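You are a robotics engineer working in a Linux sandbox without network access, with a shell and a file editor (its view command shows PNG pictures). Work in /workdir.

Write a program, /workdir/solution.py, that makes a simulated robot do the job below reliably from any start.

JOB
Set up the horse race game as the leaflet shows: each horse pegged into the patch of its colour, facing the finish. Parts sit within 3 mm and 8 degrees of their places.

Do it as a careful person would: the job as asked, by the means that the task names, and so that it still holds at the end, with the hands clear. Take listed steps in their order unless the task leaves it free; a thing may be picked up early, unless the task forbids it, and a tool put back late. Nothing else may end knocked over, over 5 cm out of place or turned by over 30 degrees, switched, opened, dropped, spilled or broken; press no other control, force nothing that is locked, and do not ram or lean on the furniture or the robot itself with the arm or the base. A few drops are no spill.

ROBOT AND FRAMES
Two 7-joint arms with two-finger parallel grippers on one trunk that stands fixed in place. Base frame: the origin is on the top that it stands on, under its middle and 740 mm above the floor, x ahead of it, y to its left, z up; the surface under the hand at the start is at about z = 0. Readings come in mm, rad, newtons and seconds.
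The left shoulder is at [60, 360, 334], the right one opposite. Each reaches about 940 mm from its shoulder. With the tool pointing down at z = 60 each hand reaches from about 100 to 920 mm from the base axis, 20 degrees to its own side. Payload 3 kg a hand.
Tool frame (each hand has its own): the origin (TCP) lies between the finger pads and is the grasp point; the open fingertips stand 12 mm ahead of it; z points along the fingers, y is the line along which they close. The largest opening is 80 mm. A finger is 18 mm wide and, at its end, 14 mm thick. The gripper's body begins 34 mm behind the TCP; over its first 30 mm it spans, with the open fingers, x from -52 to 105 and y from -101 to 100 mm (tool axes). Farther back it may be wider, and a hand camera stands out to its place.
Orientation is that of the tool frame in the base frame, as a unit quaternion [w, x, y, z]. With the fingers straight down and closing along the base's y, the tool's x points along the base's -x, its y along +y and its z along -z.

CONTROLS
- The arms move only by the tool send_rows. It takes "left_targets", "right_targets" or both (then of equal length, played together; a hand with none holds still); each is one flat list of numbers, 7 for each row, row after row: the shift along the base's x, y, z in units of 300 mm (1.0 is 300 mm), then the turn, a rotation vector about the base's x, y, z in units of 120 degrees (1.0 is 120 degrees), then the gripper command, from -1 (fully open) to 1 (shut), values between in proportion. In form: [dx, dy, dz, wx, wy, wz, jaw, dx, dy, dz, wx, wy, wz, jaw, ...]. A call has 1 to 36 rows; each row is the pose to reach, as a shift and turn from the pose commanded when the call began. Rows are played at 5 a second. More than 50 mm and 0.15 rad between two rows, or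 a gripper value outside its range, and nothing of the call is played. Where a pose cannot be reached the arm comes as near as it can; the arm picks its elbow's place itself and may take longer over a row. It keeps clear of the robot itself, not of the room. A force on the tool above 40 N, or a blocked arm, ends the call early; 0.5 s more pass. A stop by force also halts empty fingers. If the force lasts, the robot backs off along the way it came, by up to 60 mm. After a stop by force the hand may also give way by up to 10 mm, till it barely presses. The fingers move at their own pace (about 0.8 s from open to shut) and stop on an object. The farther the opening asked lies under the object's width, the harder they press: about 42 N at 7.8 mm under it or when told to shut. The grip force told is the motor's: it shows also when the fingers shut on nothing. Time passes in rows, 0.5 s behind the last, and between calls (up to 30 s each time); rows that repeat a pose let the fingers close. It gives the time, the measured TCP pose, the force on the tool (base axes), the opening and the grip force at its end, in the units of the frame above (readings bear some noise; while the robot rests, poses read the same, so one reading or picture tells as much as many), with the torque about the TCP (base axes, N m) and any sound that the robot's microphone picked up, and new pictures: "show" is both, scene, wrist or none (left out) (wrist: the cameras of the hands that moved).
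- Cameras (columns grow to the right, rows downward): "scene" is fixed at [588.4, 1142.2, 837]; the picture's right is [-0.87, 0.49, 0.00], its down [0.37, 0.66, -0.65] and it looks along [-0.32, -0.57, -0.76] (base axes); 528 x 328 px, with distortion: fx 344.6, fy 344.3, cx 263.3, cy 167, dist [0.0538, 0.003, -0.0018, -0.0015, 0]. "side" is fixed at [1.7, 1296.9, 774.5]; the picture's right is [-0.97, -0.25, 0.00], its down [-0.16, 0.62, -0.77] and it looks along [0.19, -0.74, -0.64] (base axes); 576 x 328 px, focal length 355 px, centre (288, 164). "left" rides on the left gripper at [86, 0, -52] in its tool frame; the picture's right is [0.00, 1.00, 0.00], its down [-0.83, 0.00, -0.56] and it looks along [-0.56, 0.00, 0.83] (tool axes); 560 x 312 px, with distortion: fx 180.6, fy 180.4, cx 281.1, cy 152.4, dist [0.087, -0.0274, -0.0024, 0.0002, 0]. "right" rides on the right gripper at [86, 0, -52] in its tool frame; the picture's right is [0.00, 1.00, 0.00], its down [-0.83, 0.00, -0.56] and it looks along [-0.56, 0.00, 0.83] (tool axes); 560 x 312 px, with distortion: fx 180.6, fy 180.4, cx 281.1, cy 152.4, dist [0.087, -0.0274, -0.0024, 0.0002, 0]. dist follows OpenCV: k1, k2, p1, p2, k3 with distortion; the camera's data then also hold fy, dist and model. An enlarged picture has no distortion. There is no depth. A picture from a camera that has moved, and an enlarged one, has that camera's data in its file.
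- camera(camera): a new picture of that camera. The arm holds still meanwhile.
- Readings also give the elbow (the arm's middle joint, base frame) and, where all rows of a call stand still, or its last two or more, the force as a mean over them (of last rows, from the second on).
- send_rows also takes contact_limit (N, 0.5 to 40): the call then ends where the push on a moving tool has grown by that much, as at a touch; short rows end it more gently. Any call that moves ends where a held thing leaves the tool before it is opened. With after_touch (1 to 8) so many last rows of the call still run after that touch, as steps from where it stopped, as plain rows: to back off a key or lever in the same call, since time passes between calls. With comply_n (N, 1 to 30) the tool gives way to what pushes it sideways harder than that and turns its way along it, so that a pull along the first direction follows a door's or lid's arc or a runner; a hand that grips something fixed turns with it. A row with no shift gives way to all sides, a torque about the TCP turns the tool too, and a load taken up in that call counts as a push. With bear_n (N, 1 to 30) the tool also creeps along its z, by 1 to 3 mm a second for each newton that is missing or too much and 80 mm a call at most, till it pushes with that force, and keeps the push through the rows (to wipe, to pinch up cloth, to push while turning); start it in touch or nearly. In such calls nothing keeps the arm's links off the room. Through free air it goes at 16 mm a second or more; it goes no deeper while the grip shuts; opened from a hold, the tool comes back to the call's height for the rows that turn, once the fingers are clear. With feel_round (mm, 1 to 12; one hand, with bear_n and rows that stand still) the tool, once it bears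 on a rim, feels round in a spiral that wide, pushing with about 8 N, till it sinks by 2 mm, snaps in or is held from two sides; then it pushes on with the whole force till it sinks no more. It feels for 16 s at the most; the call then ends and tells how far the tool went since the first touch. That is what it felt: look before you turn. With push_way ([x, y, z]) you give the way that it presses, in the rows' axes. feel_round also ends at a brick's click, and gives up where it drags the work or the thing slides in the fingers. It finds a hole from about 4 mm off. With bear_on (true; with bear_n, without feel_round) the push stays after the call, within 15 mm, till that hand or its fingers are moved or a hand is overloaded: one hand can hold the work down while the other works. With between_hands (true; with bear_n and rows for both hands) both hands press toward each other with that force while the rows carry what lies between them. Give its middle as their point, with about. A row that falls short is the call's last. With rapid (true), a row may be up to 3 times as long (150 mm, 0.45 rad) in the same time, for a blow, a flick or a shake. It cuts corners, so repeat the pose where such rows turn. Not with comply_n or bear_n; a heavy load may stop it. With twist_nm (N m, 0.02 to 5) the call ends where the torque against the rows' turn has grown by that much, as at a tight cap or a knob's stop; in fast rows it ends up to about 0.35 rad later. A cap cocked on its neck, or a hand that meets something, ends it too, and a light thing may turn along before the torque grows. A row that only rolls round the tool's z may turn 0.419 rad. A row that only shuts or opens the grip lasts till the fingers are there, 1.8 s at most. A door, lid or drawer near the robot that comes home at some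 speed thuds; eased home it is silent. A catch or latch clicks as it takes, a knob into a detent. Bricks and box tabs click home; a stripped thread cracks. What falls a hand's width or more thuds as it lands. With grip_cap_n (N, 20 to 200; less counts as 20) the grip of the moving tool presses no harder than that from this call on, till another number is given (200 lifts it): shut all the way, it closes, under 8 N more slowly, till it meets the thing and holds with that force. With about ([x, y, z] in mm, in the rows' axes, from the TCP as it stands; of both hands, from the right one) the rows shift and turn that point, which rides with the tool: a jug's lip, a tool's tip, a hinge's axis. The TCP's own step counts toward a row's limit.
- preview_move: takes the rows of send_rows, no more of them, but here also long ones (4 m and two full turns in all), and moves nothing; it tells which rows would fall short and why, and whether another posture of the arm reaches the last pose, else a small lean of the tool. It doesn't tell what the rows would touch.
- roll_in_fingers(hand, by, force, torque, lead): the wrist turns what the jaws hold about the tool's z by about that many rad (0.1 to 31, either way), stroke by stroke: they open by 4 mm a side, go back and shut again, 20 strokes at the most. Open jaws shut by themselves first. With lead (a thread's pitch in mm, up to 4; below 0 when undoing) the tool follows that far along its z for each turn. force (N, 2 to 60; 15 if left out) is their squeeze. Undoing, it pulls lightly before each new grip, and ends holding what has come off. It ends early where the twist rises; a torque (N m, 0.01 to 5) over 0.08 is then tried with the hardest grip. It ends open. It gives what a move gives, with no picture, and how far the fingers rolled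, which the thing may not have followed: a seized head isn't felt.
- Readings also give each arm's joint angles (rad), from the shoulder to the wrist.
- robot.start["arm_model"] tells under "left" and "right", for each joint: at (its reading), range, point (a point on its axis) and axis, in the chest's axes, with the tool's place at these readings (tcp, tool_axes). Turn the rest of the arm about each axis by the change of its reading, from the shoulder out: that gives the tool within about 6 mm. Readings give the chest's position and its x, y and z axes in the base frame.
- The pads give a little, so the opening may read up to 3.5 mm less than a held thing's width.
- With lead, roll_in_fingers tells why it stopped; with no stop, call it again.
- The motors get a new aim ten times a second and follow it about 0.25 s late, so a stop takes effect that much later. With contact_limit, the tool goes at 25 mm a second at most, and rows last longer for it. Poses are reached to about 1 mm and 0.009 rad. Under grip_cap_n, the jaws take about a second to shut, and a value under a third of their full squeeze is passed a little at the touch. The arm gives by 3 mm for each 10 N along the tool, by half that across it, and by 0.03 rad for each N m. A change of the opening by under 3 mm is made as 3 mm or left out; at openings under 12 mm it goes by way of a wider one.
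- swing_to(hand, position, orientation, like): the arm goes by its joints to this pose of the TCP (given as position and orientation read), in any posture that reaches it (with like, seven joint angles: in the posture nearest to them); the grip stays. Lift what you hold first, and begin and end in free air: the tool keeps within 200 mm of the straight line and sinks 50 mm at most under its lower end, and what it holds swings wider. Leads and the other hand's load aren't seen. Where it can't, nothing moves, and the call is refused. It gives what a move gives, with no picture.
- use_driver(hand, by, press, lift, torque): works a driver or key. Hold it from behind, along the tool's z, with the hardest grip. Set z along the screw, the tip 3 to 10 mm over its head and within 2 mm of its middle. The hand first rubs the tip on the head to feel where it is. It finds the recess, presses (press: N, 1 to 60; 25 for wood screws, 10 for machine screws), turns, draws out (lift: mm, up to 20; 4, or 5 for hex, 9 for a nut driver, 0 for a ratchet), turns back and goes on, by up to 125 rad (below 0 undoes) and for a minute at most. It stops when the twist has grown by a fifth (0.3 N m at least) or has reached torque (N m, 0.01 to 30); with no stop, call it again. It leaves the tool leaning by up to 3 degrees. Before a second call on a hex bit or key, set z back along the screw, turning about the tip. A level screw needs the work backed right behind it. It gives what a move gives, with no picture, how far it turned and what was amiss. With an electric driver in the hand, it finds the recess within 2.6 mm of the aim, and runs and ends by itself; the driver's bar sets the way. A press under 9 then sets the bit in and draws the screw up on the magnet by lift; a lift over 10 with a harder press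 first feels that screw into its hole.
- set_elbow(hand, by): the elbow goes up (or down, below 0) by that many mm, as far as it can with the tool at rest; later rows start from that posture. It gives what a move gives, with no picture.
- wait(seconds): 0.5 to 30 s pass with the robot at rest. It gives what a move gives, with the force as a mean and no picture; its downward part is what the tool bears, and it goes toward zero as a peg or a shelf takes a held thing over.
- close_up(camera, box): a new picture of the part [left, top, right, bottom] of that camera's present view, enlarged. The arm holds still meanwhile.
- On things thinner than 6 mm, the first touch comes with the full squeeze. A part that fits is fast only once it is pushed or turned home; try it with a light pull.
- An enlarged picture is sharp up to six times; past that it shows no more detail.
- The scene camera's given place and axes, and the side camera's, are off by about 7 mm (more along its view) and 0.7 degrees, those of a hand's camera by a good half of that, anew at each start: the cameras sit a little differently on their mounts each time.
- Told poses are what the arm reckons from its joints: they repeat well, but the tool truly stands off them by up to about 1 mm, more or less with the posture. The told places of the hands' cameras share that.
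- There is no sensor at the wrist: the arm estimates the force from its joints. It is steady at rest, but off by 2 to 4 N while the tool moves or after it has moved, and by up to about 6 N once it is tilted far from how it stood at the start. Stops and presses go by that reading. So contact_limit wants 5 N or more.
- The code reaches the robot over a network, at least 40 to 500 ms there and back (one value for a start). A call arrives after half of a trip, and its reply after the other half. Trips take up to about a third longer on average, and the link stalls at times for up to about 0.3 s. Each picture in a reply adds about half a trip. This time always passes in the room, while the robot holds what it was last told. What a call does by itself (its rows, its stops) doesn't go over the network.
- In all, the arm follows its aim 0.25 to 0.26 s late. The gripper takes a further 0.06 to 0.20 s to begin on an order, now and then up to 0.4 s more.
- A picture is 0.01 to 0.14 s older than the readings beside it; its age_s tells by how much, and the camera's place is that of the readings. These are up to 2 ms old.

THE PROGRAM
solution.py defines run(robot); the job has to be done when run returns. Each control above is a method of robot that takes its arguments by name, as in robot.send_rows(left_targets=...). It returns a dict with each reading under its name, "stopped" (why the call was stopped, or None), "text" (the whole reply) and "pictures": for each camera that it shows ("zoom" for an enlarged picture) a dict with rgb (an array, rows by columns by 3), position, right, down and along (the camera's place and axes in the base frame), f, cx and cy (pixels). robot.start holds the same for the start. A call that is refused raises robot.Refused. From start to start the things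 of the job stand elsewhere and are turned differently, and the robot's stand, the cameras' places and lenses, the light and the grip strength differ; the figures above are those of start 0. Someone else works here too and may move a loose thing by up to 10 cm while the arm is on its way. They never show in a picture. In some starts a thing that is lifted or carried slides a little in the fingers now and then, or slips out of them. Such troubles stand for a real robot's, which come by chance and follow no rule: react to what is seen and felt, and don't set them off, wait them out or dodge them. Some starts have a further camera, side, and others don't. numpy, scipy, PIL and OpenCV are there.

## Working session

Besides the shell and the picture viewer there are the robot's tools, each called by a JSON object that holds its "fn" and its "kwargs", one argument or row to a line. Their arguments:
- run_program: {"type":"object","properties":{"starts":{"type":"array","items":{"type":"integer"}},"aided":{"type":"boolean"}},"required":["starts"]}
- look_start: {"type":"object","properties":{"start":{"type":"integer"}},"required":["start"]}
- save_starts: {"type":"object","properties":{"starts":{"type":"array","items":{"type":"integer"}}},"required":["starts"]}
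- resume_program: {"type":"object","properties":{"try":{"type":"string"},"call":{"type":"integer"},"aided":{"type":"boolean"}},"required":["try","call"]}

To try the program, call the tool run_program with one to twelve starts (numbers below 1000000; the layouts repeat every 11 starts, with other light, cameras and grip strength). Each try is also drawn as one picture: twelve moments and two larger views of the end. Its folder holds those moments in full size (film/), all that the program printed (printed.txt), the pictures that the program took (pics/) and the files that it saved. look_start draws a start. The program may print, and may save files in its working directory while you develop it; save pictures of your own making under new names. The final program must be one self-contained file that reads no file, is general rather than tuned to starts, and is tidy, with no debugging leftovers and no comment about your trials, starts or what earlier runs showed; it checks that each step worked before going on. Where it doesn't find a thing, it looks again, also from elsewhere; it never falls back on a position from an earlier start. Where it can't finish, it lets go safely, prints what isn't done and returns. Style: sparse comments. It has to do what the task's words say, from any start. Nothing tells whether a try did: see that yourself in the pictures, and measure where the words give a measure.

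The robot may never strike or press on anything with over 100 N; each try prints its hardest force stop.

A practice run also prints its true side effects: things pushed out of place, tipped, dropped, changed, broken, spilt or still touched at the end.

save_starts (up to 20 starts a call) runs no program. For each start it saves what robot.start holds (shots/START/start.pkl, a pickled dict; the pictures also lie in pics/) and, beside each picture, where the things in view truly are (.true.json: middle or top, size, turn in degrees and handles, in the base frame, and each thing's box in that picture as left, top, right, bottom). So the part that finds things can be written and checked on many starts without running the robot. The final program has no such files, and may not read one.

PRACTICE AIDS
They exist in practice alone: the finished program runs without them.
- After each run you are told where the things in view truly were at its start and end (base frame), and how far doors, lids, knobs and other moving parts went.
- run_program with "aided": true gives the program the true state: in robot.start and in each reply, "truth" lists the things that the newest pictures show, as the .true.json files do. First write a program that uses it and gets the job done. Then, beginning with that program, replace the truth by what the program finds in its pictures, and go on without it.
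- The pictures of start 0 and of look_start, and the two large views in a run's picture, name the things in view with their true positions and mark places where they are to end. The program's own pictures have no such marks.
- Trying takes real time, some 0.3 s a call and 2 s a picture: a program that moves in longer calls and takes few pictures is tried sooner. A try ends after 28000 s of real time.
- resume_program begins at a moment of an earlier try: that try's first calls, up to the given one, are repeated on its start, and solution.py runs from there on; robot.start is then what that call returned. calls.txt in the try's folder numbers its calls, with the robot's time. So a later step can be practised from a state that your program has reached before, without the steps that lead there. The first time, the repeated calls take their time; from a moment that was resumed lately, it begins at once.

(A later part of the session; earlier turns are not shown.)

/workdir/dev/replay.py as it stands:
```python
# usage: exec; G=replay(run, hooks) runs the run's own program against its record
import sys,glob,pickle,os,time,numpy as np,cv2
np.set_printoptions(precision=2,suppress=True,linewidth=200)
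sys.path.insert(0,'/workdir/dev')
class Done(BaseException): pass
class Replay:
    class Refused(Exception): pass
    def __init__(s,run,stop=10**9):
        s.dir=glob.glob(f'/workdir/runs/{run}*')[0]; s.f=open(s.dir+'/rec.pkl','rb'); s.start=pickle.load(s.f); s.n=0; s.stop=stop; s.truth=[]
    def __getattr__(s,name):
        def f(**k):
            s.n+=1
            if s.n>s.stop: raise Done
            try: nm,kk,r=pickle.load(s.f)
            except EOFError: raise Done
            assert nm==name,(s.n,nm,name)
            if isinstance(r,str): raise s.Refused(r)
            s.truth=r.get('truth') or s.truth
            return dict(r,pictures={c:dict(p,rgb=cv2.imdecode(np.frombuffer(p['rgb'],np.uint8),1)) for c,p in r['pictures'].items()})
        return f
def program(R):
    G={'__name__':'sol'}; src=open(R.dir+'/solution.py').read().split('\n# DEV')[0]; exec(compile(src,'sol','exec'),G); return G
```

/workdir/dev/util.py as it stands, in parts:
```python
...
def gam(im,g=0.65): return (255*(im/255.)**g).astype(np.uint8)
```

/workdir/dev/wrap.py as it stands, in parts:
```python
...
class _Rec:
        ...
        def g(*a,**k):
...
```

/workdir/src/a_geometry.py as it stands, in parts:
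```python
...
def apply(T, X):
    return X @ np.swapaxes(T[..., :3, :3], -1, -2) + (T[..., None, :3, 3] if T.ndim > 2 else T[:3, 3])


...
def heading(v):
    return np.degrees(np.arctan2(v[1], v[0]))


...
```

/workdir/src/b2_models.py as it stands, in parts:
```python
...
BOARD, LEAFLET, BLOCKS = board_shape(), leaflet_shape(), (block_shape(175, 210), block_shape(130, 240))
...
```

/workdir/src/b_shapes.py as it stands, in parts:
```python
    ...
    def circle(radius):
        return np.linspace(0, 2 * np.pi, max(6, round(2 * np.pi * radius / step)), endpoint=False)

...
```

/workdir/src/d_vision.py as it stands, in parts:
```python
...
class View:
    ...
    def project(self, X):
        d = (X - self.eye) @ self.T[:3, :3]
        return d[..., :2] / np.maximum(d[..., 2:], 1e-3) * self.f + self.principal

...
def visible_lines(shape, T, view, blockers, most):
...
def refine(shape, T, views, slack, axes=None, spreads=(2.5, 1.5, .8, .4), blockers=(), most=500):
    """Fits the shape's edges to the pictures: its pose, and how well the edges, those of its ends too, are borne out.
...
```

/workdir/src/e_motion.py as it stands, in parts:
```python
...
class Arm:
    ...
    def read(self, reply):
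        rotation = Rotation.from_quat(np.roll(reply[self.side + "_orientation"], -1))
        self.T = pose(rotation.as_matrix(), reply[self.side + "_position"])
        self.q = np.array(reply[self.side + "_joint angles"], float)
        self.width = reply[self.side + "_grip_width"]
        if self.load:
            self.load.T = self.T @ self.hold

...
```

```bash
cd /workdir && cat src/d2_matching.py && cat > dev/r8.py <<'E'
exec(open('/workdir/dev/replay.py').read())
R=Replay(sys.argv[1],int(sys.argv[2])); G=program(R); globals().update({k:v for k,v in G.items() if k not in('__name__',)})
cal=G['calibrate']; saved=[]
def c2(views,board,give):
    saved.append((views,board,give))
    for v in views:
        T,s=refine(BOARD, board, [v], [30] * 6, spreads=(6, 4, 2.5, 1.5, .8, .4, .4), most=900); print(v.eye,v.size,round(v.f),round(s,2),T[:3,3],heading(T[:3,0]).round(1))
    return cal(views,board,give)
G['calibrate']=c2
try: G['run'](R)
except Done: pass
from util import gam
ims=[]
for v in saved[0][0]:
    im=gam(np.clip(v.rgb,0,255).astype(np.uint8),.75).copy(); L=visible_lines(BOARD,saved[0][1],v,(),3000)
    for u in v.project(apply(saved[0][1],L[0])): cv2.circle(im,(int(u[0]),int(u[1])),1,(0,255,0),-1)
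    ims.append(im)
cv2.imwrite('/workdir/dev/g.png',np.hstack(ims)[...,::-1])
E
python3 dev/r8.py 023_start2 60
```

```text
# ---------------------------------------------------------------- finding things by their colours

# Hue and its tolerance in degrees, least and most saturation.
HUES = {"red": (1, 10, .38, 2), "orange": (21.5, 5.5, .56, 2), "wood": (33, 6, .27, .72), "yellow": (43.5, 6, .56, 2),
        "gold": (39, 10, .62, 2), "green": (128, 25, .2, 2), "blue": (222, 16, .33, 2), "purple": (273, 20, .22, 2)}
PLAN_LEVEL, UNSEEN = 20, .25


def ramp(value, start, end):
    return np.clip((value - start) / (end - start), 0, 1)


def disc(radius):
    return cv2.getStructuringElement(cv2.MORPH_ELLIPSE, (2 * int(max(1, round(radius))) + 1,) * 2)


def grain(image, scale):
    """Edges as a field of vectors at twice their angle, so that a dark and a light side count alike."""
    image = image.reshape(*image.shape[:2], -1)
    slope = (np.gradient(image, axis=0) + 1j * np.gradient(image, axis=1)) ** 2
    field = slope.mean(2) / (np.abs(slope).mean(2) + scale ** 2)
    return np.dstack([field.real, field.imag]).astype(np.float32)


class Plan:
    """A picture laid flat on a level plane, as a map for each colour."""

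    def __init__(self, view, lo, hi, step, blockers=(), known=()):
        self.view, self.lo, self.step, self.known, self.maps = view, np.array(lo, float), step, known, {}
        xs, ys = (np.arange(a, b, step) for a, b in zip(lo, hi))
        X = lattice(xs, ys, [PLAN_LEVEL]).reshape(len(xs), len(ys), 3)
        uv = view.project(X)
        self.rgb = view.sample(view.rgb, uv)
        self.hue, self.saturation, self.value = cv2.split(cv2.cvtColor(self.rgb, cv2.COLOR_RGB2HSV))
        ground = view.eye + (X[::2, ::2] - view.eye) * (view.eye[2] - 4) / (view.eye[2] - PLAN_LEVEL)
        self.seen = cv2.resize(view.shows(ground, blockers).astype(np.float32), self.hue.shape[::-1])
        self.grain = grain(view.sample(view.tone, uv), .07) * self.seen[..., None]

    def cells(self, X):
        eye = self.view.eye
        flat = eye + (X - eye) * ((eye[2] - PLAN_LEVEL) / np.maximum(eye[2] - X[..., 2:], 20))
        return np.rint((flat[..., :2] - self.lo) / self.step).astype(int)

    def likeness(self, colour):
        if colour in HUES:
            hue, tolerance, least, most = HUES[colour]
            off = (self.hue - hue + 180) % 360 - 180
            return (np.exp(-np.abs(off / tolerance) ** 3 / 2) * ramp(self.saturation, least - .1, least + .1)
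                    * ramp(self.saturation, most + .08, most - .08) * ramp(self.value, 15, 35))
        level = self.rgb[..., 1].clip(0, 255)
        ground = cv2.medianBlur(level.astype(np.uint8), int(75 / self.step) | 1)
        contrast = (level + 5) / (ground + 5.0)
        return (ramp(contrast, 1.12, 1.45) if colour == "white" else ramp(contrast, .72, .48)) * ramp(self.saturation, .38, .24)

    def map(self, colour):
        """How like the colour each cell is, leaving out what the known things account for."""
        if colour not in self.maps:
            taken = np.zeros(self.hue.shape, np.uint8)
            for thing in self.known:
                cells = self.cells(apply(thing.T, thing.shape.skin[thing.colours == colour]))
                cells = cells[((cells >= 0) & (cells < taken.shape)).all(1)]
                taken[cells[:, 0], cells[:, 1]] = 1
            taken = cv2.dilate(taken, disc(6 / self.step))
            self.maps[colour] = (self.likeness(colour) * (1 - taken) * self.seen).astype(np.float32)
        return self.maps[colour]

    def cut(self, image, corner, size):
        offset = np.float32([[1, 0, -corner[1]], [0, 1, -corner[0]]])
        return cv2.warpAffine(image, offset, (int(size[1]), int(size[0])), flags=cv2.INTER_NEAREST)

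    def scores(self, thing, T, reach):
        """How well the thing's colours and its outline fit, for each shift of T by up to reach cells."""
        shape, eye = thing.shape, apply(inv(T), self.view.eye)
        front = np.flatnonzero(shape.normals @ (eye - shape.centre) > 0)
        front = front[np.argsort(shape.skin[front] @ (eye - shape.centre))]
        cells, border = self.cells(apply(T, shape.skin[front])), 3
        corner = cells.min(0) - border
        cells, size = cells - corner, cells.max(0) - corner + border + 1
        nearest = np.full(size, -1)
        nearest[cells[:, 0], cells[:, 1]] = front
        body = cv2.morphologyEx((nearest >= 0).astype(np.float32), cv2.MORPH_CLOSE, disc(1))
        surround, palette = cv2.dilate(body, disc(border)) - body, thing.palette[nearest]
        weight = (nearest >= 0) * (palette >= 0) * (.25 + (shape.normals[nearest] @ T[2, :3]).clip(0))
        outline = grain(cv2.GaussianBlur(body, (3, 3), 0), .4)
        window = corner - reach, size + 2 * reach
        colours, unseen = 0, UNSEEN * (1 - self.cut(self.seen, *window))
        for index, colour in enumerate(thing.shades):
            stencil = weight * (palette == index) / (weight.sum() + 1e-6) - (colour == thing.colour) * .6 * surround / surround.sum()
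            colours += cv2.matchTemplate(self.cut(self.map(colour), *window) + unseen, stencil.astype(np.float32), cv2.TM_CCORR)
        edges = cv2.matchTemplate(self.cut(self.grain, *window), outline, cv2.TM_CCORR)
        return np.array([colours, edges / np.linalg.norm(outline, axis=2).sum()])

    def worth(self, centre, radius):
        """How much the picture tells of a place: the share that it shows, times its sharpness there."""
        cells = int(radius / self.step) + 1
        share = self.cut(self.seen, self.cells(centre) - cells, (2 * cells, 2 * cells)).mean()
        return share * min(2.5, self.view.f / np.linalg.norm(centre - self.view.eye))

    def peaks(self, thing):
        """Spots where the thing's colour stands out in a streak of about its size."""
        _, width, length = np.sort(thing.shape.hi - thing.shape.lo) / (2 * self.step)
        image = cv2.resize(self.map(thing.colour), None, fx=.5, fy=.5, interpolation=cv2.INTER_AREA)
        half, blur, best = int(max(.5 * length, 1.2 * width)) + 2, width / 6 + .5, 0
        u, v = np.mgrid[-half:half + 1, -half:half + 1]
        for a in np.linspace(0, np.pi, int(4 + .6 * length / blur), endpoint=False):
            along, across = u * np.cos(a) + v * np.sin(a), v * np.cos(a) - u * np.sin(a)
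            middle, flanks = (np.exp(-((np.abs(across) - aside) / blur) ** 2 / 2) * (np.abs(along) < .42 * length)
                              for aside in (0, .75 * width + 1.5))
            kernel = middle / middle.sum() - flanks / flanks.sum()
            best = np.maximum(best, cv2.filter2D(image, -1, kernel, borderType=cv2.BORDER_CONSTANT))
        cells = np.argwhere((best == cv2.dilate(best, np.ones((7, 7)))) & (best > .07))
        return [(best[tuple(cell)], self.lo + (2 * cell + .5) * self.step) for cell in cells]
[336.9 303.4 307.2] [560 312] 505 0.64 [345.07 182.03  19.05] -89.7
[299.3 180.1 306.8] [560 312] 458 0.15 [347.44 187.24  19.45] -90.9
[344.5  69.7 243.4] [560 312] 618 0.14 [347.39 173.14  34.19] -89.1
[430.4 130.4 197.7] [560 312] 512 0.12 [355.44 178.97  29.68] -85.5
[337.7 302.8 307.6] [560 312] 504 0.64 [345.03 182.07  19.06] -89.6
[299.3 179.5 307.2] [560 312] 460 0.15 [347.66 187.43  19.32] -91.0
[430.9 129.4 197.4] [560 312] 512 0.11 [354.61 178.35  26.72] -86.0
[337.7 304.2 307.1] [560 312] 503 0.64 [344.7  182.05  19.09] -89.7
[299.7 180.3 307. ] [560 312] 458 0.16 [347.62 187.1   19.15] -91.0
[344.1  70.6 243.4] [560 312] 620 0.14 [347.03 173.3   35.01] -89.1
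[430.6 130.4 197.8] [560 312] 512 0.09 [356.05 178.1   31.05] -85.4
Stopped: the board could not be measured
Not set up: yellow horse, blue horse, red horse, black horse, orange horse, purple horse, fence, fence, fence, fence, cup, post, post, beam
```

View /workdir/dev/g.png

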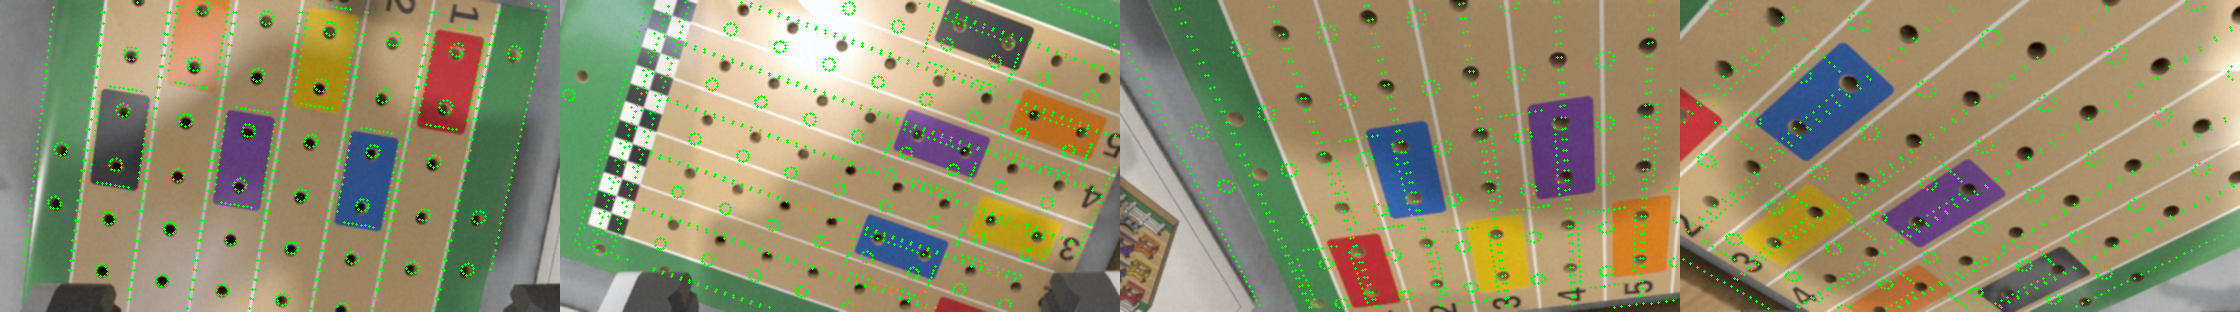

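```bash
cd /workdir && grep -n "===" runs/023_start3/log.txt | tail -8 | cut -c1-100; awk '/===  cup/{f=1} f' runs/023_start3/log.txt | sed 's/array//g' | cut -c1-230 | head -120
```

```text
239: 637  979.9  181 ===  fence [  24. -122.    0.]
255: 662 1030.6  184 ===  cup [158.  18.   0.]
270: 683 1067.6  188 ===  post [116. 122.   0.]
285: 703 1107.0  196 ===  post [ 116. -122.    0.]
300: 720 1136.1  204 ===  beam [116.   0.  76.]
355: 767 1231.4  230 ===  blue horse [-68.  54.   0.]
390: 882 1388.7  257 ===  post [ 116. -122.    0.]
456:1274 1825.5  335 ===  post [ 116. -122.    0.]
 662 1030.6  184 ===  cup [158.  18.   0.]
 662 1030.6  186  plan cup [ 514.5 -275.1   25. ] 0.0 [r c0.0 tilt0 roll-0 at[-0.  0. 32.] w26+14] [r c0.0 tilt0 roll0 at[-0.  0. 32.] w26+7]
 662 1030.6  186   pick
 669 1046.0  186     fit inspect cup 0.66 [ 1.2 -0.  -1.2  0.   0.  -0. ] yaw 0.0 tilt 0.0 | true [0.3 0.2 1.2] yaw 66.0 tilt 0
 671 1051.2  186    closed True 24.8 25.6
 673 1052.5  186     gauge 0.78 0.80 0.80 0.80 0.80 0.80 0.80 0.80 n8 0.80  [0.1 0.4 0.7] [-0.   0.4  0. ] tilt 0.3 | true [-0.3  1.   1.7] yaw 65.0 tilt 0
 673 1052.5  186  plan cup [ 516.3 -276.    83.3] 0.1 [r c0.1 tilt0 roll-0 at[-0. -0. 33.] w26+7]
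 673 1052.5  186   place
 677 1058.2  187     gauge 0.75 0.78 0.77 0.77 0.77 0.77 0.77 0.77 n8 0.78  [-0.1  0.5  0.6] [-0.1  0.2  0. ] tilt 0.2 | true [-0.6 -2.   2. ] yaw -156.0 tilt 1
 677 1058.2  187     fit aim board 0.73 [-2.1  0.3 -0.4  0.   0.  -0.1] yaw -86.4 tilt 0.1 | true [ 0.3 -1.   1.5] yaw -86.0 tilt 0
 679 1061.8  187     gauge 0.69 0.70 0.70 0.70 0.70 0.70 0.70 0.70 n8 0.70  [0.5 0.2 0.3] [0.1 0.2 0. ] tilt 0.2 | true [ 0.  -0.6  1.6] yaw -156.0 tilt 1
 679 1061.8  187     fit aim board 0.72 [-0.  -0.3 -0.5  0.   0.  -0. ] yaw -86.4 tilt 0.0 | true [ 0.3 -0.7  1.6] yaw -86.0 tilt 0
 680 1064.7  187    rows r 7 [ 360.9 -117.8   52.8] F [ 1.6 -1.3 -0.1] w 24.5  the force on the tool changed by as much as was a
 680 1064.7  187    INSERT True 0.4 [0.5 0.5 0.3]
 683 1067.6  188     seat cup True True 0.70 0.33 | true [ 0.3 -0.2  1.1] yaw -157.0 tilt 0
 683 1067.6  188 ===  post [116. 122.   0.]
 683 1067.6  194  plan post [ 414.  -200.1   58. ] 0.2 [l c0.1 tilt0 roll0 at[-0.  0. 57.] w14+14] [l c0.1 tilt0 roll0 at[-0.  0. 57.] w14+7]
 683 1067.6  194   pick
 690 1086.8  194     fit inspect post 0.71 [ 2.   0.9 -0.6 -0.2 -0.1 -0. ] yaw 0.0 tilt 0.2 | true [-1.  -0.8  0.6] yaw -90.0 tilt 0
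 692 1091.9  194    closed True 14.0 14
 694 1093.2  195     gauge 0.72 0.74 0.74 0.74 0.74 0.73 0.74 0.74 n8 0.74  [-0.8 -0.1  1.6] [ 0.1 -0.4 -0. ] tilt 0.3 | true [-0.3  0.5  2.1] yaw -90.0 tilt 0
 694 1093.2  195  plan post [ 415.3 -199.5  115.9] 0.1 [l c0.1 tilt0 roll0 at[-0. -0. 59.] w15+7]
 694 1093.2  195   place
 697 1097.4  195     gauge 0.73 0.76 0.76 0.76 0.76 0.76 0.76 0.76 n8 0.76  [-0.9 -0.1  1.7] [ 0.1 -0.4 -0. ] tilt 0.0 | true [ 0.4 -0.3  1.8] yaw 169.0 tilt 0
 697 1097.4  195     fit aim board 0.71 [ 1.4 -0.1 -0.1  0.   0.1 -0. ] yaw -86.4 tilt 0.1 | true [-1.1 -0.7  1.2] yaw -86.0 tilt 0
 699 1100.8  195     gauge 0.74 0.76 0.76 0.76 0.76 0.76 0.76 0.76 n8 0.76  [-0.7 -0.1  1.6] [ 0.1 -0.3 -0. ] tilt 0.0 | true [-0.   0.2  1.9] yaw 169.0 tilt 0
 699 1100.8  195     fit aim board 0.69 [-0.   0.2 -0.   0.   0.1  0. ] yaw -86.4 tilt 0.2 | true [-1.1 -0.8  1.1] yaw -86.0 tilt 0
 700 1103.9  195    rows l 7 [461.6 -70.4  78.8] F [-0.4  0.7 -1.5] w 14.0  the force on the tool changed by as much as was a
 700 1103.9  195    INSERT True -0.1 [ 0.3 -0.1 -0.1]
 703 1107.0  196     seat post True True 0.77 0.57 | true [-1.2  0.2  1.1] yaw 169.0 tilt 0
 703 1107.0  196 ===  post [ 116. -122.    0.]
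 703 1107.0  202  plan post [ 414.1 -247.9   58. ] 0.2 [l c0.1 tilt0 roll0 at[-0.  0. 57.] w14+14] [l c0.1 tilt0 roll0 at[-0.  0. 57.] w14+7]
 703 1107.0  202   pick
 707 1117.3  203     fit inspect post 0.70 [ 2.5  0.4 -0.7 -0.1  0.2  0. ] yaw -0.0 tilt 0.2 | true [-1.6 -0.5  0.7] yaw -90.0 tilt 0
 709 1122.3  203    closed True 13.8 14
 711 1123.7  203     gauge 0.75 0.77 0.77 0.77 0.77 0.77 0.77 0.77 n8 0.77  [-1.  -0.4  1.4] [ 0.5 -0.4 -0. ] tilt 0.7 | true [0.8 0.1 2.3] yaw -87.0 tilt 1
 711 1123.7  203  plan post [ 413.2 -247.1  115.7] 0.1 [l c0.1 tilt1 roll0 at[-1. -0. 58.] w15+7]
 711 1123.7  203   place
 714 1126.7  203     gauge 0.69 0.73 0.72 0.72 0.72 0.72 0.72 0.73 n8 0.73  [-0.8 -0.3  1.2] [ 0.3 -0.4 -0. ] tilt 0.1 | true [ 0.8 -0.3  2.5] yaw -83.0 tilt 0
 714 1126.7  203     fit aim board 0.78 [-0.1 -0.7 -0.5  0.  -0.   0.1] yaw -86.3 tilt 0.1 | true [-1.1 -0.2  1.6] yaw -86.0 tilt 0
 716 1130.2  204     gauge 0.74 0.76 0.76 0.76 0.76 0.76 0.76 0.76 n8 0.76  [-0.8 -0.1  1.5] [ 0.1 -0.3 -0. ] tilt 0.4 | true [0.1 0.2 1.7] yaw -83.0 tilt 0
 716 1130.2  204     fit aim board 0.78 [-0.2 -0.  -0.7  0.1 -0.   0. ] yaw -86.3 tilt 0.1 | true [-0.9 -0.1  1.8] yaw -86.0 tilt 0
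 717 1133.1  204    rows l 7 [217.4 -86.5  78.3] F [ 0.5 -0.5 -0.6] w 13.8  the force on the tool changed by as much as was a
 717 1133.1  204    INSERT True -0.3 [-0.4  0.2 -0.3]
 720 1136.1  204     seat post True True 0.71 0.48 | true [-1.7  0.6  1.1] yaw -83.0 tilt 0
 720 1136.1  204 ===  beam [116.   0.  76.]
 720 1136.1  205  plan beam [ 354.5 -354.6   13. ] 1.2 [r c0.3 tilt0 roll0 at[-55.   0.  18.] w16+14] [r c0.1 tilt0 roll0 at[-55.   0.  18.] w16+7]
 720 1136.1  205   pick
 727 1152.0  205     fit inspect beam 0.45 [ 0.1  6.2 -0.  -0.   0.   0.3] yaw 4.8 tilt 0.1 | true [57.3  4.4  0.1] yaw -85.0 tilt 0
 729 1157.0  205    closed True 16.0 16
 731 1158.3  207     gauge 0.43 0.43 0.43 0.43 0.43 0.43 0.43 0.42 n53 0.56 SLID [13.  -0.2  6. ] [-0.1  7.4  1.1] tilt 7.4 | true [47.3  4.4  6.8] yaw -85.0 tilt 0
 731 1158.3  207  plan beam [ 364.7 -347.4   66.2] 0.2 [r c0.2 tilt7 roll-0 at[-45.  -1.  19.] w17+7]
 731 1158.3  207   place
 734 1166.5  208     gauge 0.51 0.45 0.82 0.37 0.46 0.53 0.53 0.82 n53 0.82 SLID [ 2.3  0.4 -2.9] [ 0.1 -7.1 -1. ] tilt 6.9 | true [-42.7  -3.3  -1.6] yaw 95.0 tilt 7
 734 1166.5  208     fit aim board 0.62 [-0.8  0.1 -0.6  0.  -0.  -0.2] yaw -86.4 tilt 0.1 | true [-0.1 -0.2  1.7] yaw -86.0 tilt 0
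 735 1169.5  208  plan beam [336.9 -78.4 174.2] 0.0 [r c0.0 tilt0 roll0 at[-40.  -0.  21.] w17+7]
 735 1169.5  208   place
 738 1170.6  208     gauge 0.84 0.84 0.84 0.84 0.84 0.83 0.84 0.84 n8 0.84  [-0.   0.1 -0.1] [ 0. -0. -0.] tilt 0.2 | true [-42.9  -3.3   2.9] yaw 94.0 tilt 1
 738 1170.6  209     fit aim board 0.62 [-0.   0.1 -0.9  0.1 -0.   0. ] yaw -86.4 tilt 0.1 | true [-0.  -0.3  2. ] yaw -86.0 tilt 0
 740 1174.1  209     gauge 0.80 0.80 0.80 0.80 0.80 0.81 0.81 0.80 n8 0.81  [ 0.   0.  -0.1] [ 0.  0. -0.] tilt 0.1 | true [-42.8  -3.4   3. ] yaw 94.0 tilt 1
 740 1174.1  209     fit aim board 0.63 [-0.   0.2 -0.8  0.  -0.   0.1] yaw -86.3 tilt 0.1 | true [ 0.  -0.5  1.9] yaw -86.0 tilt 0
 741 1176.5  209    rows r 7 [300.2 -80.7 126.6] F [-1.2 -0.6  2.4] w 16.0  the force on the tool changed by as much as was a
 742 1184.0  209    rows r 2 [301.3 -80.7  90.8] F [ 0.3 -1.6  2.3] w 16.0  it sank and bears again, or is held from two side
 742 1184.0  209    INSERT True -11.7 [  1.    0.5 -26.6]
 745 1186.9  209     seat beam False True 0.39 0.39 0.39 0.40 | true [-44.4  -2.7 -21.9] yaw 94.0 tilt 24
 745 1186.9  209 HUNT beam
 750 1189.6  210 tour [([106.1,  19.5, 345.8])]
 750 1189.6  210     seat blue horse False False 0.15 0.21 0.21 0.20 | true [  1.5 -31.7  -7.6] yaw 13.0 tilt 93
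 750 1189.6  210     seat beam False False 0.29 0.26 0.25 0.29 | true [-44.4  -2.7 -21.9] yaw 94.0 tilt 24
 750 1189.6  211    search beam [(0.72, 338, -105, 34), (0.69, 307, -119, 29), (0.63, 293, -112, 34), (0.59, 330, -106, 29), (0.38, 356, -161, 13)]
 750 1189.6  211    search blue horse [(0.9, 384, 77, 27), (0.64, 383, 77, 27), (0.5, 383, 78, 27), (0.41, 349, 65, 46), (0.38, 364, 70, 36)]
 750 1189.6  211 stock; missing [] True
 750 1189.6  212  plan beam [ 338.  -104.7   34. ] 1.1 [l c0.2 tilt0 roll0 at[-55.   0.  18.] w16+14] [l c0.1 tilt0 roll0 at[-55.   0.  18.] w16+7]
 750 1189.6  212   pick
 757 1208.3  212     fit inspect beam 0.19 [-4.7  2.3 -0.2  0.  -0.  -1. ] yaw 20.6 tilt 0.1 | true [-60.3 -15.6  -3.9] yaw -125.0 tilt 90
 757 1208.3  212 HUNT beam
 762 1213.6  213 tour [([461.9,  81.5, 379.4])]
 762 1213.6  213     seat beam False False 0.25 0.18 0.13 0.13 | true [-66.4 -39.7 -79.9] yaw -125.0 tilt 90
 762 1213.6  216    search beam [(1.16, 274, -118, 29), (1.16, 274, -118, 29), (0.63, 277, -117, 34), (0.63, 286, -113, 34), (0.44, 283, -159, 29)]
 762 1213.6  216 stock; missing [] True
 762 1213.6  218  plan beam [ 274.1 -118.    29. ] NO WAY
 762 1213.6  221  plan beam [ 274.1 -118.    29. ] NO WAY
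 762 1213.6  223  plan beam [ 274.1 -118.    29. ] NO WAY
 762 1213.6  225  plan beam [ 274.1 -118.    29. ] NO WAY
 762 1213.6  227  plan beam [ 274.1 -118.    29. ] NO WAY
 762 1213.6  227 REVIEW
 767 1231.4  228 tour [([462.2, 325. , 356.9])]
 767 1231.4  228     fit review board 0.78 [ 0.9 -0.6  0.  -0.  -0.   0. ] yaw -86.3 tilt 0.0 | true [-0.9  0.1  1.1] yaw -86.0 tilt 0
 767 1231.4  228     seat yellow horse True True 0.74 0.31 0.31 0.36 | true [-0.5 -0.2  1.4] yaw -86.0 tilt 0
 767 1231.4  228     seat red horse True True 0.68 0.44 0.36 0.45 | true [-0.3 -0.9  1.4] yaw -86.0 tilt 0
 767 1231.4  228     seat black horse True True 0.74 0.22 0.28 0.25 | true [-0.8 -0.5  1.4] yaw -86.0 tilt 0
 767 1231.4  228     seat orange horse True True 0.75 0.27 0.22 0.30 | true [ 0.4 -0.6  1.4] yaw -86.0 tilt 0
 767 1231.4  229     seat purple horse True True 0.80 0.20 0.30 0.30 | true [ 0.3 -0.1  1.4] yaw -86.0 tilt 0
 767 1231.4  229     seat fence True True 0.62 0.29 0.25 0.23 | true [-0.6 -0.4  1.1] yaw -86.0 tilt 0
 767 1231.4  229     seat fence True True 0.67 0.34 0.31 0.30 | true [ 0.2 -0.7  1.1] yaw -86.0 tilt 0
 767 1231.4  229     seat fence True True 0.72 0.57 0.65 0.69 | true [-0.3  0.7  1.1] yaw -86.0 tilt 0
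 767 1231.4  229     seat fence True True 0.73 0.62 0.66 0.64 | true [-0.1 -0.   1.1] yaw -86.0 tilt 0
 767 1231.4  230     seat cup True True 0.51 0.25 | true [-0.  -0.9  1.1] yaw -155.0 tilt 0
 767 1231.4  230     seat post False True 0.22 0.18 | true [-5.6  5.1  3.1] yaw -77.0 tilt 11
 767 1231.4  230     seat post True True 0.66 0.46 | true [-0.1  0.5  1.1] yaw 169.0 tilt 0
 767 1231.4  230 ===  blue horse [-68.  54.   0.]
 767 1231.4  230 HUNT post
 772 1237.5  230 tour [([331.7,  99.8, 379.6])]
 772 1237.5  231     seat post False False 0.29 0.23 | true [-5.6  5.1  3.1] yaw -77.0 tilt 11
 772 1237.5  232    search post [(0.49, 206, -96, 29), (0.44, 276, -118, 29), (0.42, 284, -118, 29), (0.39, 219, -138, 29), (0.37, 187, -114, 29)]
 772 1237.5  232 stock; missing ['post'] True
 809 1270.8  234 tour [([558.2, -65.6, 357.2]), ([332. , 644.2, 356.8]), ([ 235.2, -187.6,  357.2]), ([ 297.6, -188. ,  357.5]), ([332. , 388.7, 379. ])]
 809 1270.8  236     seat post False False 0.29 0.27 | true [-5.6  5.1  3.1] yaw -77.0 tilt 11
 809 1270.8  239    search post [(0.52, 274, -118, 29), (0.44, 214, -83, 59), (0.41, 258, -124, 29), (0.41, 249, -120, 29), (0.41, 259, -129, 29)]
 809 1270.8  239 stock; missing ['post'] True
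 850 1325.0  242 tour [([105.1,  57.7, 357.5]), ([ 332.6, -527. ,  344.5]), ([331.3, 338.7, 379.7]), ([140.6, 240.4, 379.8]), ([201.3,  94.3, 379.8]), ([375.7, 180.4, 380. ]), ([140.1, 118.7, 380. ])]
 850 1325.0  245     seat post False False 0.29 0.28 | true [-5.6  5.1  3.1] yaw -77.0 tilt 11
 850 1325.0  249    search post [(0.48, 214, -83, 59), (0.42, 206, -72, 59), (0.41, 216, -86, 69), (0.27, 249, -109, 29), (0.26, 220, -21, 29)]
 850 1325.0  249 stock; missing ['post'] True
 850 1325.0  249 HALT in hunt the post was not found
 850 1325.0  252  plan blue horse [383.8  77.4  27.2] 8.5 [l c0.9 tilt3 roll-0 at[ 0.  8. -1.] w50+14] <meet [400.  39. 334.] w10> [r c0.2 tilt15 roll0 at[ 1. -0. 26.] w10+7]
 850 1325.0  252   pick
 854 1339.6  252     fit inspect horse 0.81 [ 0.5  0.8 -0.5 -0.  -0.   0. ] yaw 12.4 tilt 93.0 | true [-1.3 -1.2  1.3] yaw 13.0 tilt 93
 856 1345.3  252    closed True 49.0 50
 858 1346.7  253     gauge 0.82 0.83 0.83 0.83 0.44 0.58 0.46 0.83 n8 0.83  [0.1 0.1 0.2] [ 0.  -0.4 -0. ] tilt 92.7 | true [ 0.1 -0.3  1.4] yaw 13.0 tilt 93
```

```bash
cd /workdir; ls; ls runs; wc -l src/*; cat dev/mk.sh; cat dev/wrap.py
```

```text
dev
pics
runs
shots
solution.py
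src
src_bak1
src_bak2
src_bak3
src_bak4
start0
002_start1
003_start2
004_start2
005_start2
006_start2
007_start10
008_start10
009_start10
010_start0
011_start0
011_start8
012_start1
012_start19
012_start2
012_start5
012_start7
013_start10
014_start10
014_start11
014_start3
014_start30
014_start4
014_start6
014_start9
015_start3
016_start3
017_start0
017_start8
018_start8
019_start4
020_start4
021_start4
022_start4
023_start0
023_start1
023_start10
023_start2
023_start3
023_start4
023_start5
023_start6
023_start7
023_start8
023_start9
  143 src/a_geometry.py
  119 src/b2_models.py
  157 src/b_shapes.py
  113 src/c_kinematics.py
  114 src/d2_matching.py
  126 src/d_vision.py
  288 src/e_motion.py
  120 src/f_cell.py
   76 src/g_finding.py
  204 src/h_planning.py
  218 src/i_survey.py
  278 src/j_job.py
 1956 total
#!/bin/sh
cd /workdir; cat src/a_geometry.py src/b_shapes.py src/b2_models.py src/c_kinematics.py src/d_vision.py src/d2_matching.py src/g_finding.py src/e_motion.py src/f_cell.py src/h_planning.py src/i_survey.py src/j_job.py "$@" > solution.py


# DEV
import pickle,time,sys,io,traceback
np.set_printoptions(precision=1,suppress=True,linewidth=220)
def _show(way):
    if not way[1]: return 'NO WAY'
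    o=f'{way[0]:.1f}'
    for st in way[1]:
        if isinstance(st,Station):
            if st.T is None: continue
            o+=f' [{st.arm.side[0]} c{st.cost:.1f} tilt{angle(st.T[:3,2],-Z_AXIS):.0f} roll{np.degrees(np.arcsin(st.T[2,1])):.0f} at{inv(st.hold.T)[:3,3].round()} w{st.hold.width:.0f}+{st.opening-st.hold.width:.0f}{"" if st.closing is EYE else " HINGE"}]'
        else: o+=f' <meet {st.giver.chain.frames(st.giving)[0,6,:3,3].round()} w{st.hold.width:.0f}>'
    return o
_K=np.array([1,1,1,57.3,57.3,57.3])
class _Rec:
    def __init__(s,robot,log):
        s.robot,s.start,s.Refused,s.log,s.n,s.t=robot,robot.start,robot.Refused,log,0,0
        s.out=open('rec.pkl','wb'); pickle.dump(robot.start,s.out); s.truth=[]
    def __getattr__(s,name):
        def f(**k):
            s.n+=1
            if s.n>1300: s.log('CALL CAP'); raise RuntimeError('call cap')
            try: r=getattr(s.robot,name)(**k)
            except s.Refused as e:
                pickle.dump((name,k,str(e)),s.out); s.log('  REFUSED',name,k.get('hand'),np.array(k.get('position',0)),str(e)[:160]); raise
            q=dict(r); q['pictures']={c:dict(p,rgb=cv2.imencode('.png',p['rgb'])[1].tobytes()) for c,p in r.get('pictures',{}).items()}
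            pickle.dump((name,k,q),s.out); s.out.flush(); s.t=r.get('t',s.t); s.truth=r.get('truth') or s.truth
            if name=='send_rows' and r['stopped']:
                sd='left' if 'left_targets' in k else 'right'
                s.log('   rows',sd[0],len(k[sd+'_targets'])//7,np.array(r[sd+'_position']),'F',np.array(r[sd+'_force']),'w',r[sd+'_grip_width'],str(r['stopped']).split('):')[-1][:50])
            if name=='swing_to' and r['stopped']: s.log('   SWING STOPPED',r['text'][:300])
            for line in r.get('text','').split('\n'):
                if 'sound' in line.lower() or 'heard' in line.lower(): s.log('   SOUND',line[:200])
            return r
        return f
_run=run
def run(robot):
    G=globals(); file=open('log.txt','w'); t0=time.process_time()
    def log(*a): print(f'{R.n:4d} {R.t:6.1f} {time.process_time()-t0:4.0f}',*a,file=file,flush=True)
    R=_Rec(robot,log); depth=[]; sup=[]; held=[]
    def tr(name,centre):
        ts=[t for t in R.truth if name in t['name']]
        if not ts: return ''
        t=min(ts,key=lambda t:np.linalg.norm(centre-t['centre'])); return f"| true {np.array(t['centre'])-centre} yaw {t['yaw']} tilt {t.get('tilt')}"
    def hook(name,before=None,after=None):
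        f=G[name]
        def g(*a,**k):
            if before: before(*a,**k)
            depth.append(name)
            try: r=f(*a,**k)
            except Halt as e:
                if len(depth)<3: log('HALT in',name,e)
                raise
            finally: depth.pop()
            if after: after(r,*a,**k)
            return r
        G[name]=g
    names={HORSE:'horse',FENCE:'fence',CUP:'cup',POST:'post',BEAM:'beam',BOARD:'board'}
    def refined(r,shape,T,views,*a,**k):
        sup.append(r[1])
        if depth and depth[-1] in('inspect','aim','hand_over','review'):
            v=views[0]; ax=v.tool if depth[-1]=='gauge' else EYE; C=apply(r[0],shape.centre)
            d=np.r_[(C-apply(T,shape.centre))@ax[:3,:3],untwist(r[0]@inv(T))[3:]@ax[:3,:3]*57.3]
            log('    fit',depth[-1],names[shape],f'{r[1]:.2f}',d,f'yaw {heading(r[0][:3,0]):.1f} tilt {angle(r[0][:3,2],Z_AXIS):.1f}',tr(names[shape],C))
    hook('refine',None,refined)
    hook('glimpse_board',None,lambda r,c:log('glimpse',round(r.score,2),r.T is not None and (r.T[:2,3],round(heading(r.T[:3,0])))))
    hook('find_board',None,lambda r,c:log('board',len(r),c.board.T[:3,3],round(heading(c.board.T[:3,0]),1)))
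    hook('align_camera',None,lambda r,a,*_:log('align',a.side,r,untwist(a.mount)*_K,a.cell.board.T[:3,3],round(heading(a.cell.board.T[:3,0]),1)))
    hook('tour',None,lambda r,*a,**k:log('tour',[v.eye for v in r]))
    hook('search',None,lambda r,th,*a,**k:log('   search',th.name,[(round(float(f.score),2),*apply(f.T,th.shape.centre).round().astype(int).tolist()) for f in r[:5]]))
    hook('is_doubtful',None,lambda r,th,*a:r and log('   doubtful',th.name))
    hook('take_stock',None,lambda r,c,v:log('stock; missing',[p.name for p in c.parts+c.blocks if not p.known],c.leaflet.T is not None))
    hook('hunt',lambda c,p,*a:log('HUNT',p.name))
    hook('plan',None,lambda r,c,p,g:log(' plan',p.name,p.centre,_show(r)))
    hook('fill',lambda c,n,s:log('=== ',n,s[:3,3]))
    for n in('pick','hand_over','place'): hook(n,(lambda n:lambda *a:log(' ',n))(n))
    for n in('inspect','aim'): hook(n)
    hook('close_on',None,lambda r,a,h:log('   closed',r,a.width,h.width))
    hook('insert',None,lambda r,a,t:log('   INSERT',r,round(height_over(a,t),1),(a.T-t)[:3,3]))
    def gauged(r,a,v):
        d=a.hold@inv(a.grasp); C=a.load.centre
        log('    gauge',' '.join(f'{s:.2f}' for s in sup[:8]),f'n{len(sup)} {max(sup):.2f}','SLID' if a.grasp is not held[0] else '',(a.hold-held[0])[:3,3],(untwist(a.hold@inv(held[0]))*_K)[3:],f'tilt {angle(a.load.T[:3,2],Z_AXIS):.1f}',tr(names[a.load.shape],C))
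    def gauging(a,v): sup.clear(); held[:]=[a.grasp]
    hook('gauge',gauging,gauged)
    hook('check_seat',lambda *a:sup.clear(),lambda r,c,p,seat,v:log('    seat',p.name,r,p.T is seat,' '.join(f'{s:.2f}' for s in sup),tr(names[p.shape],apply(seat,p.shape.centre))))
    hook('review',lambda c:log('REVIEW')); hook('set_aside',lambda *a:log('SET ASIDE'))
    _run(R); log('end')
```

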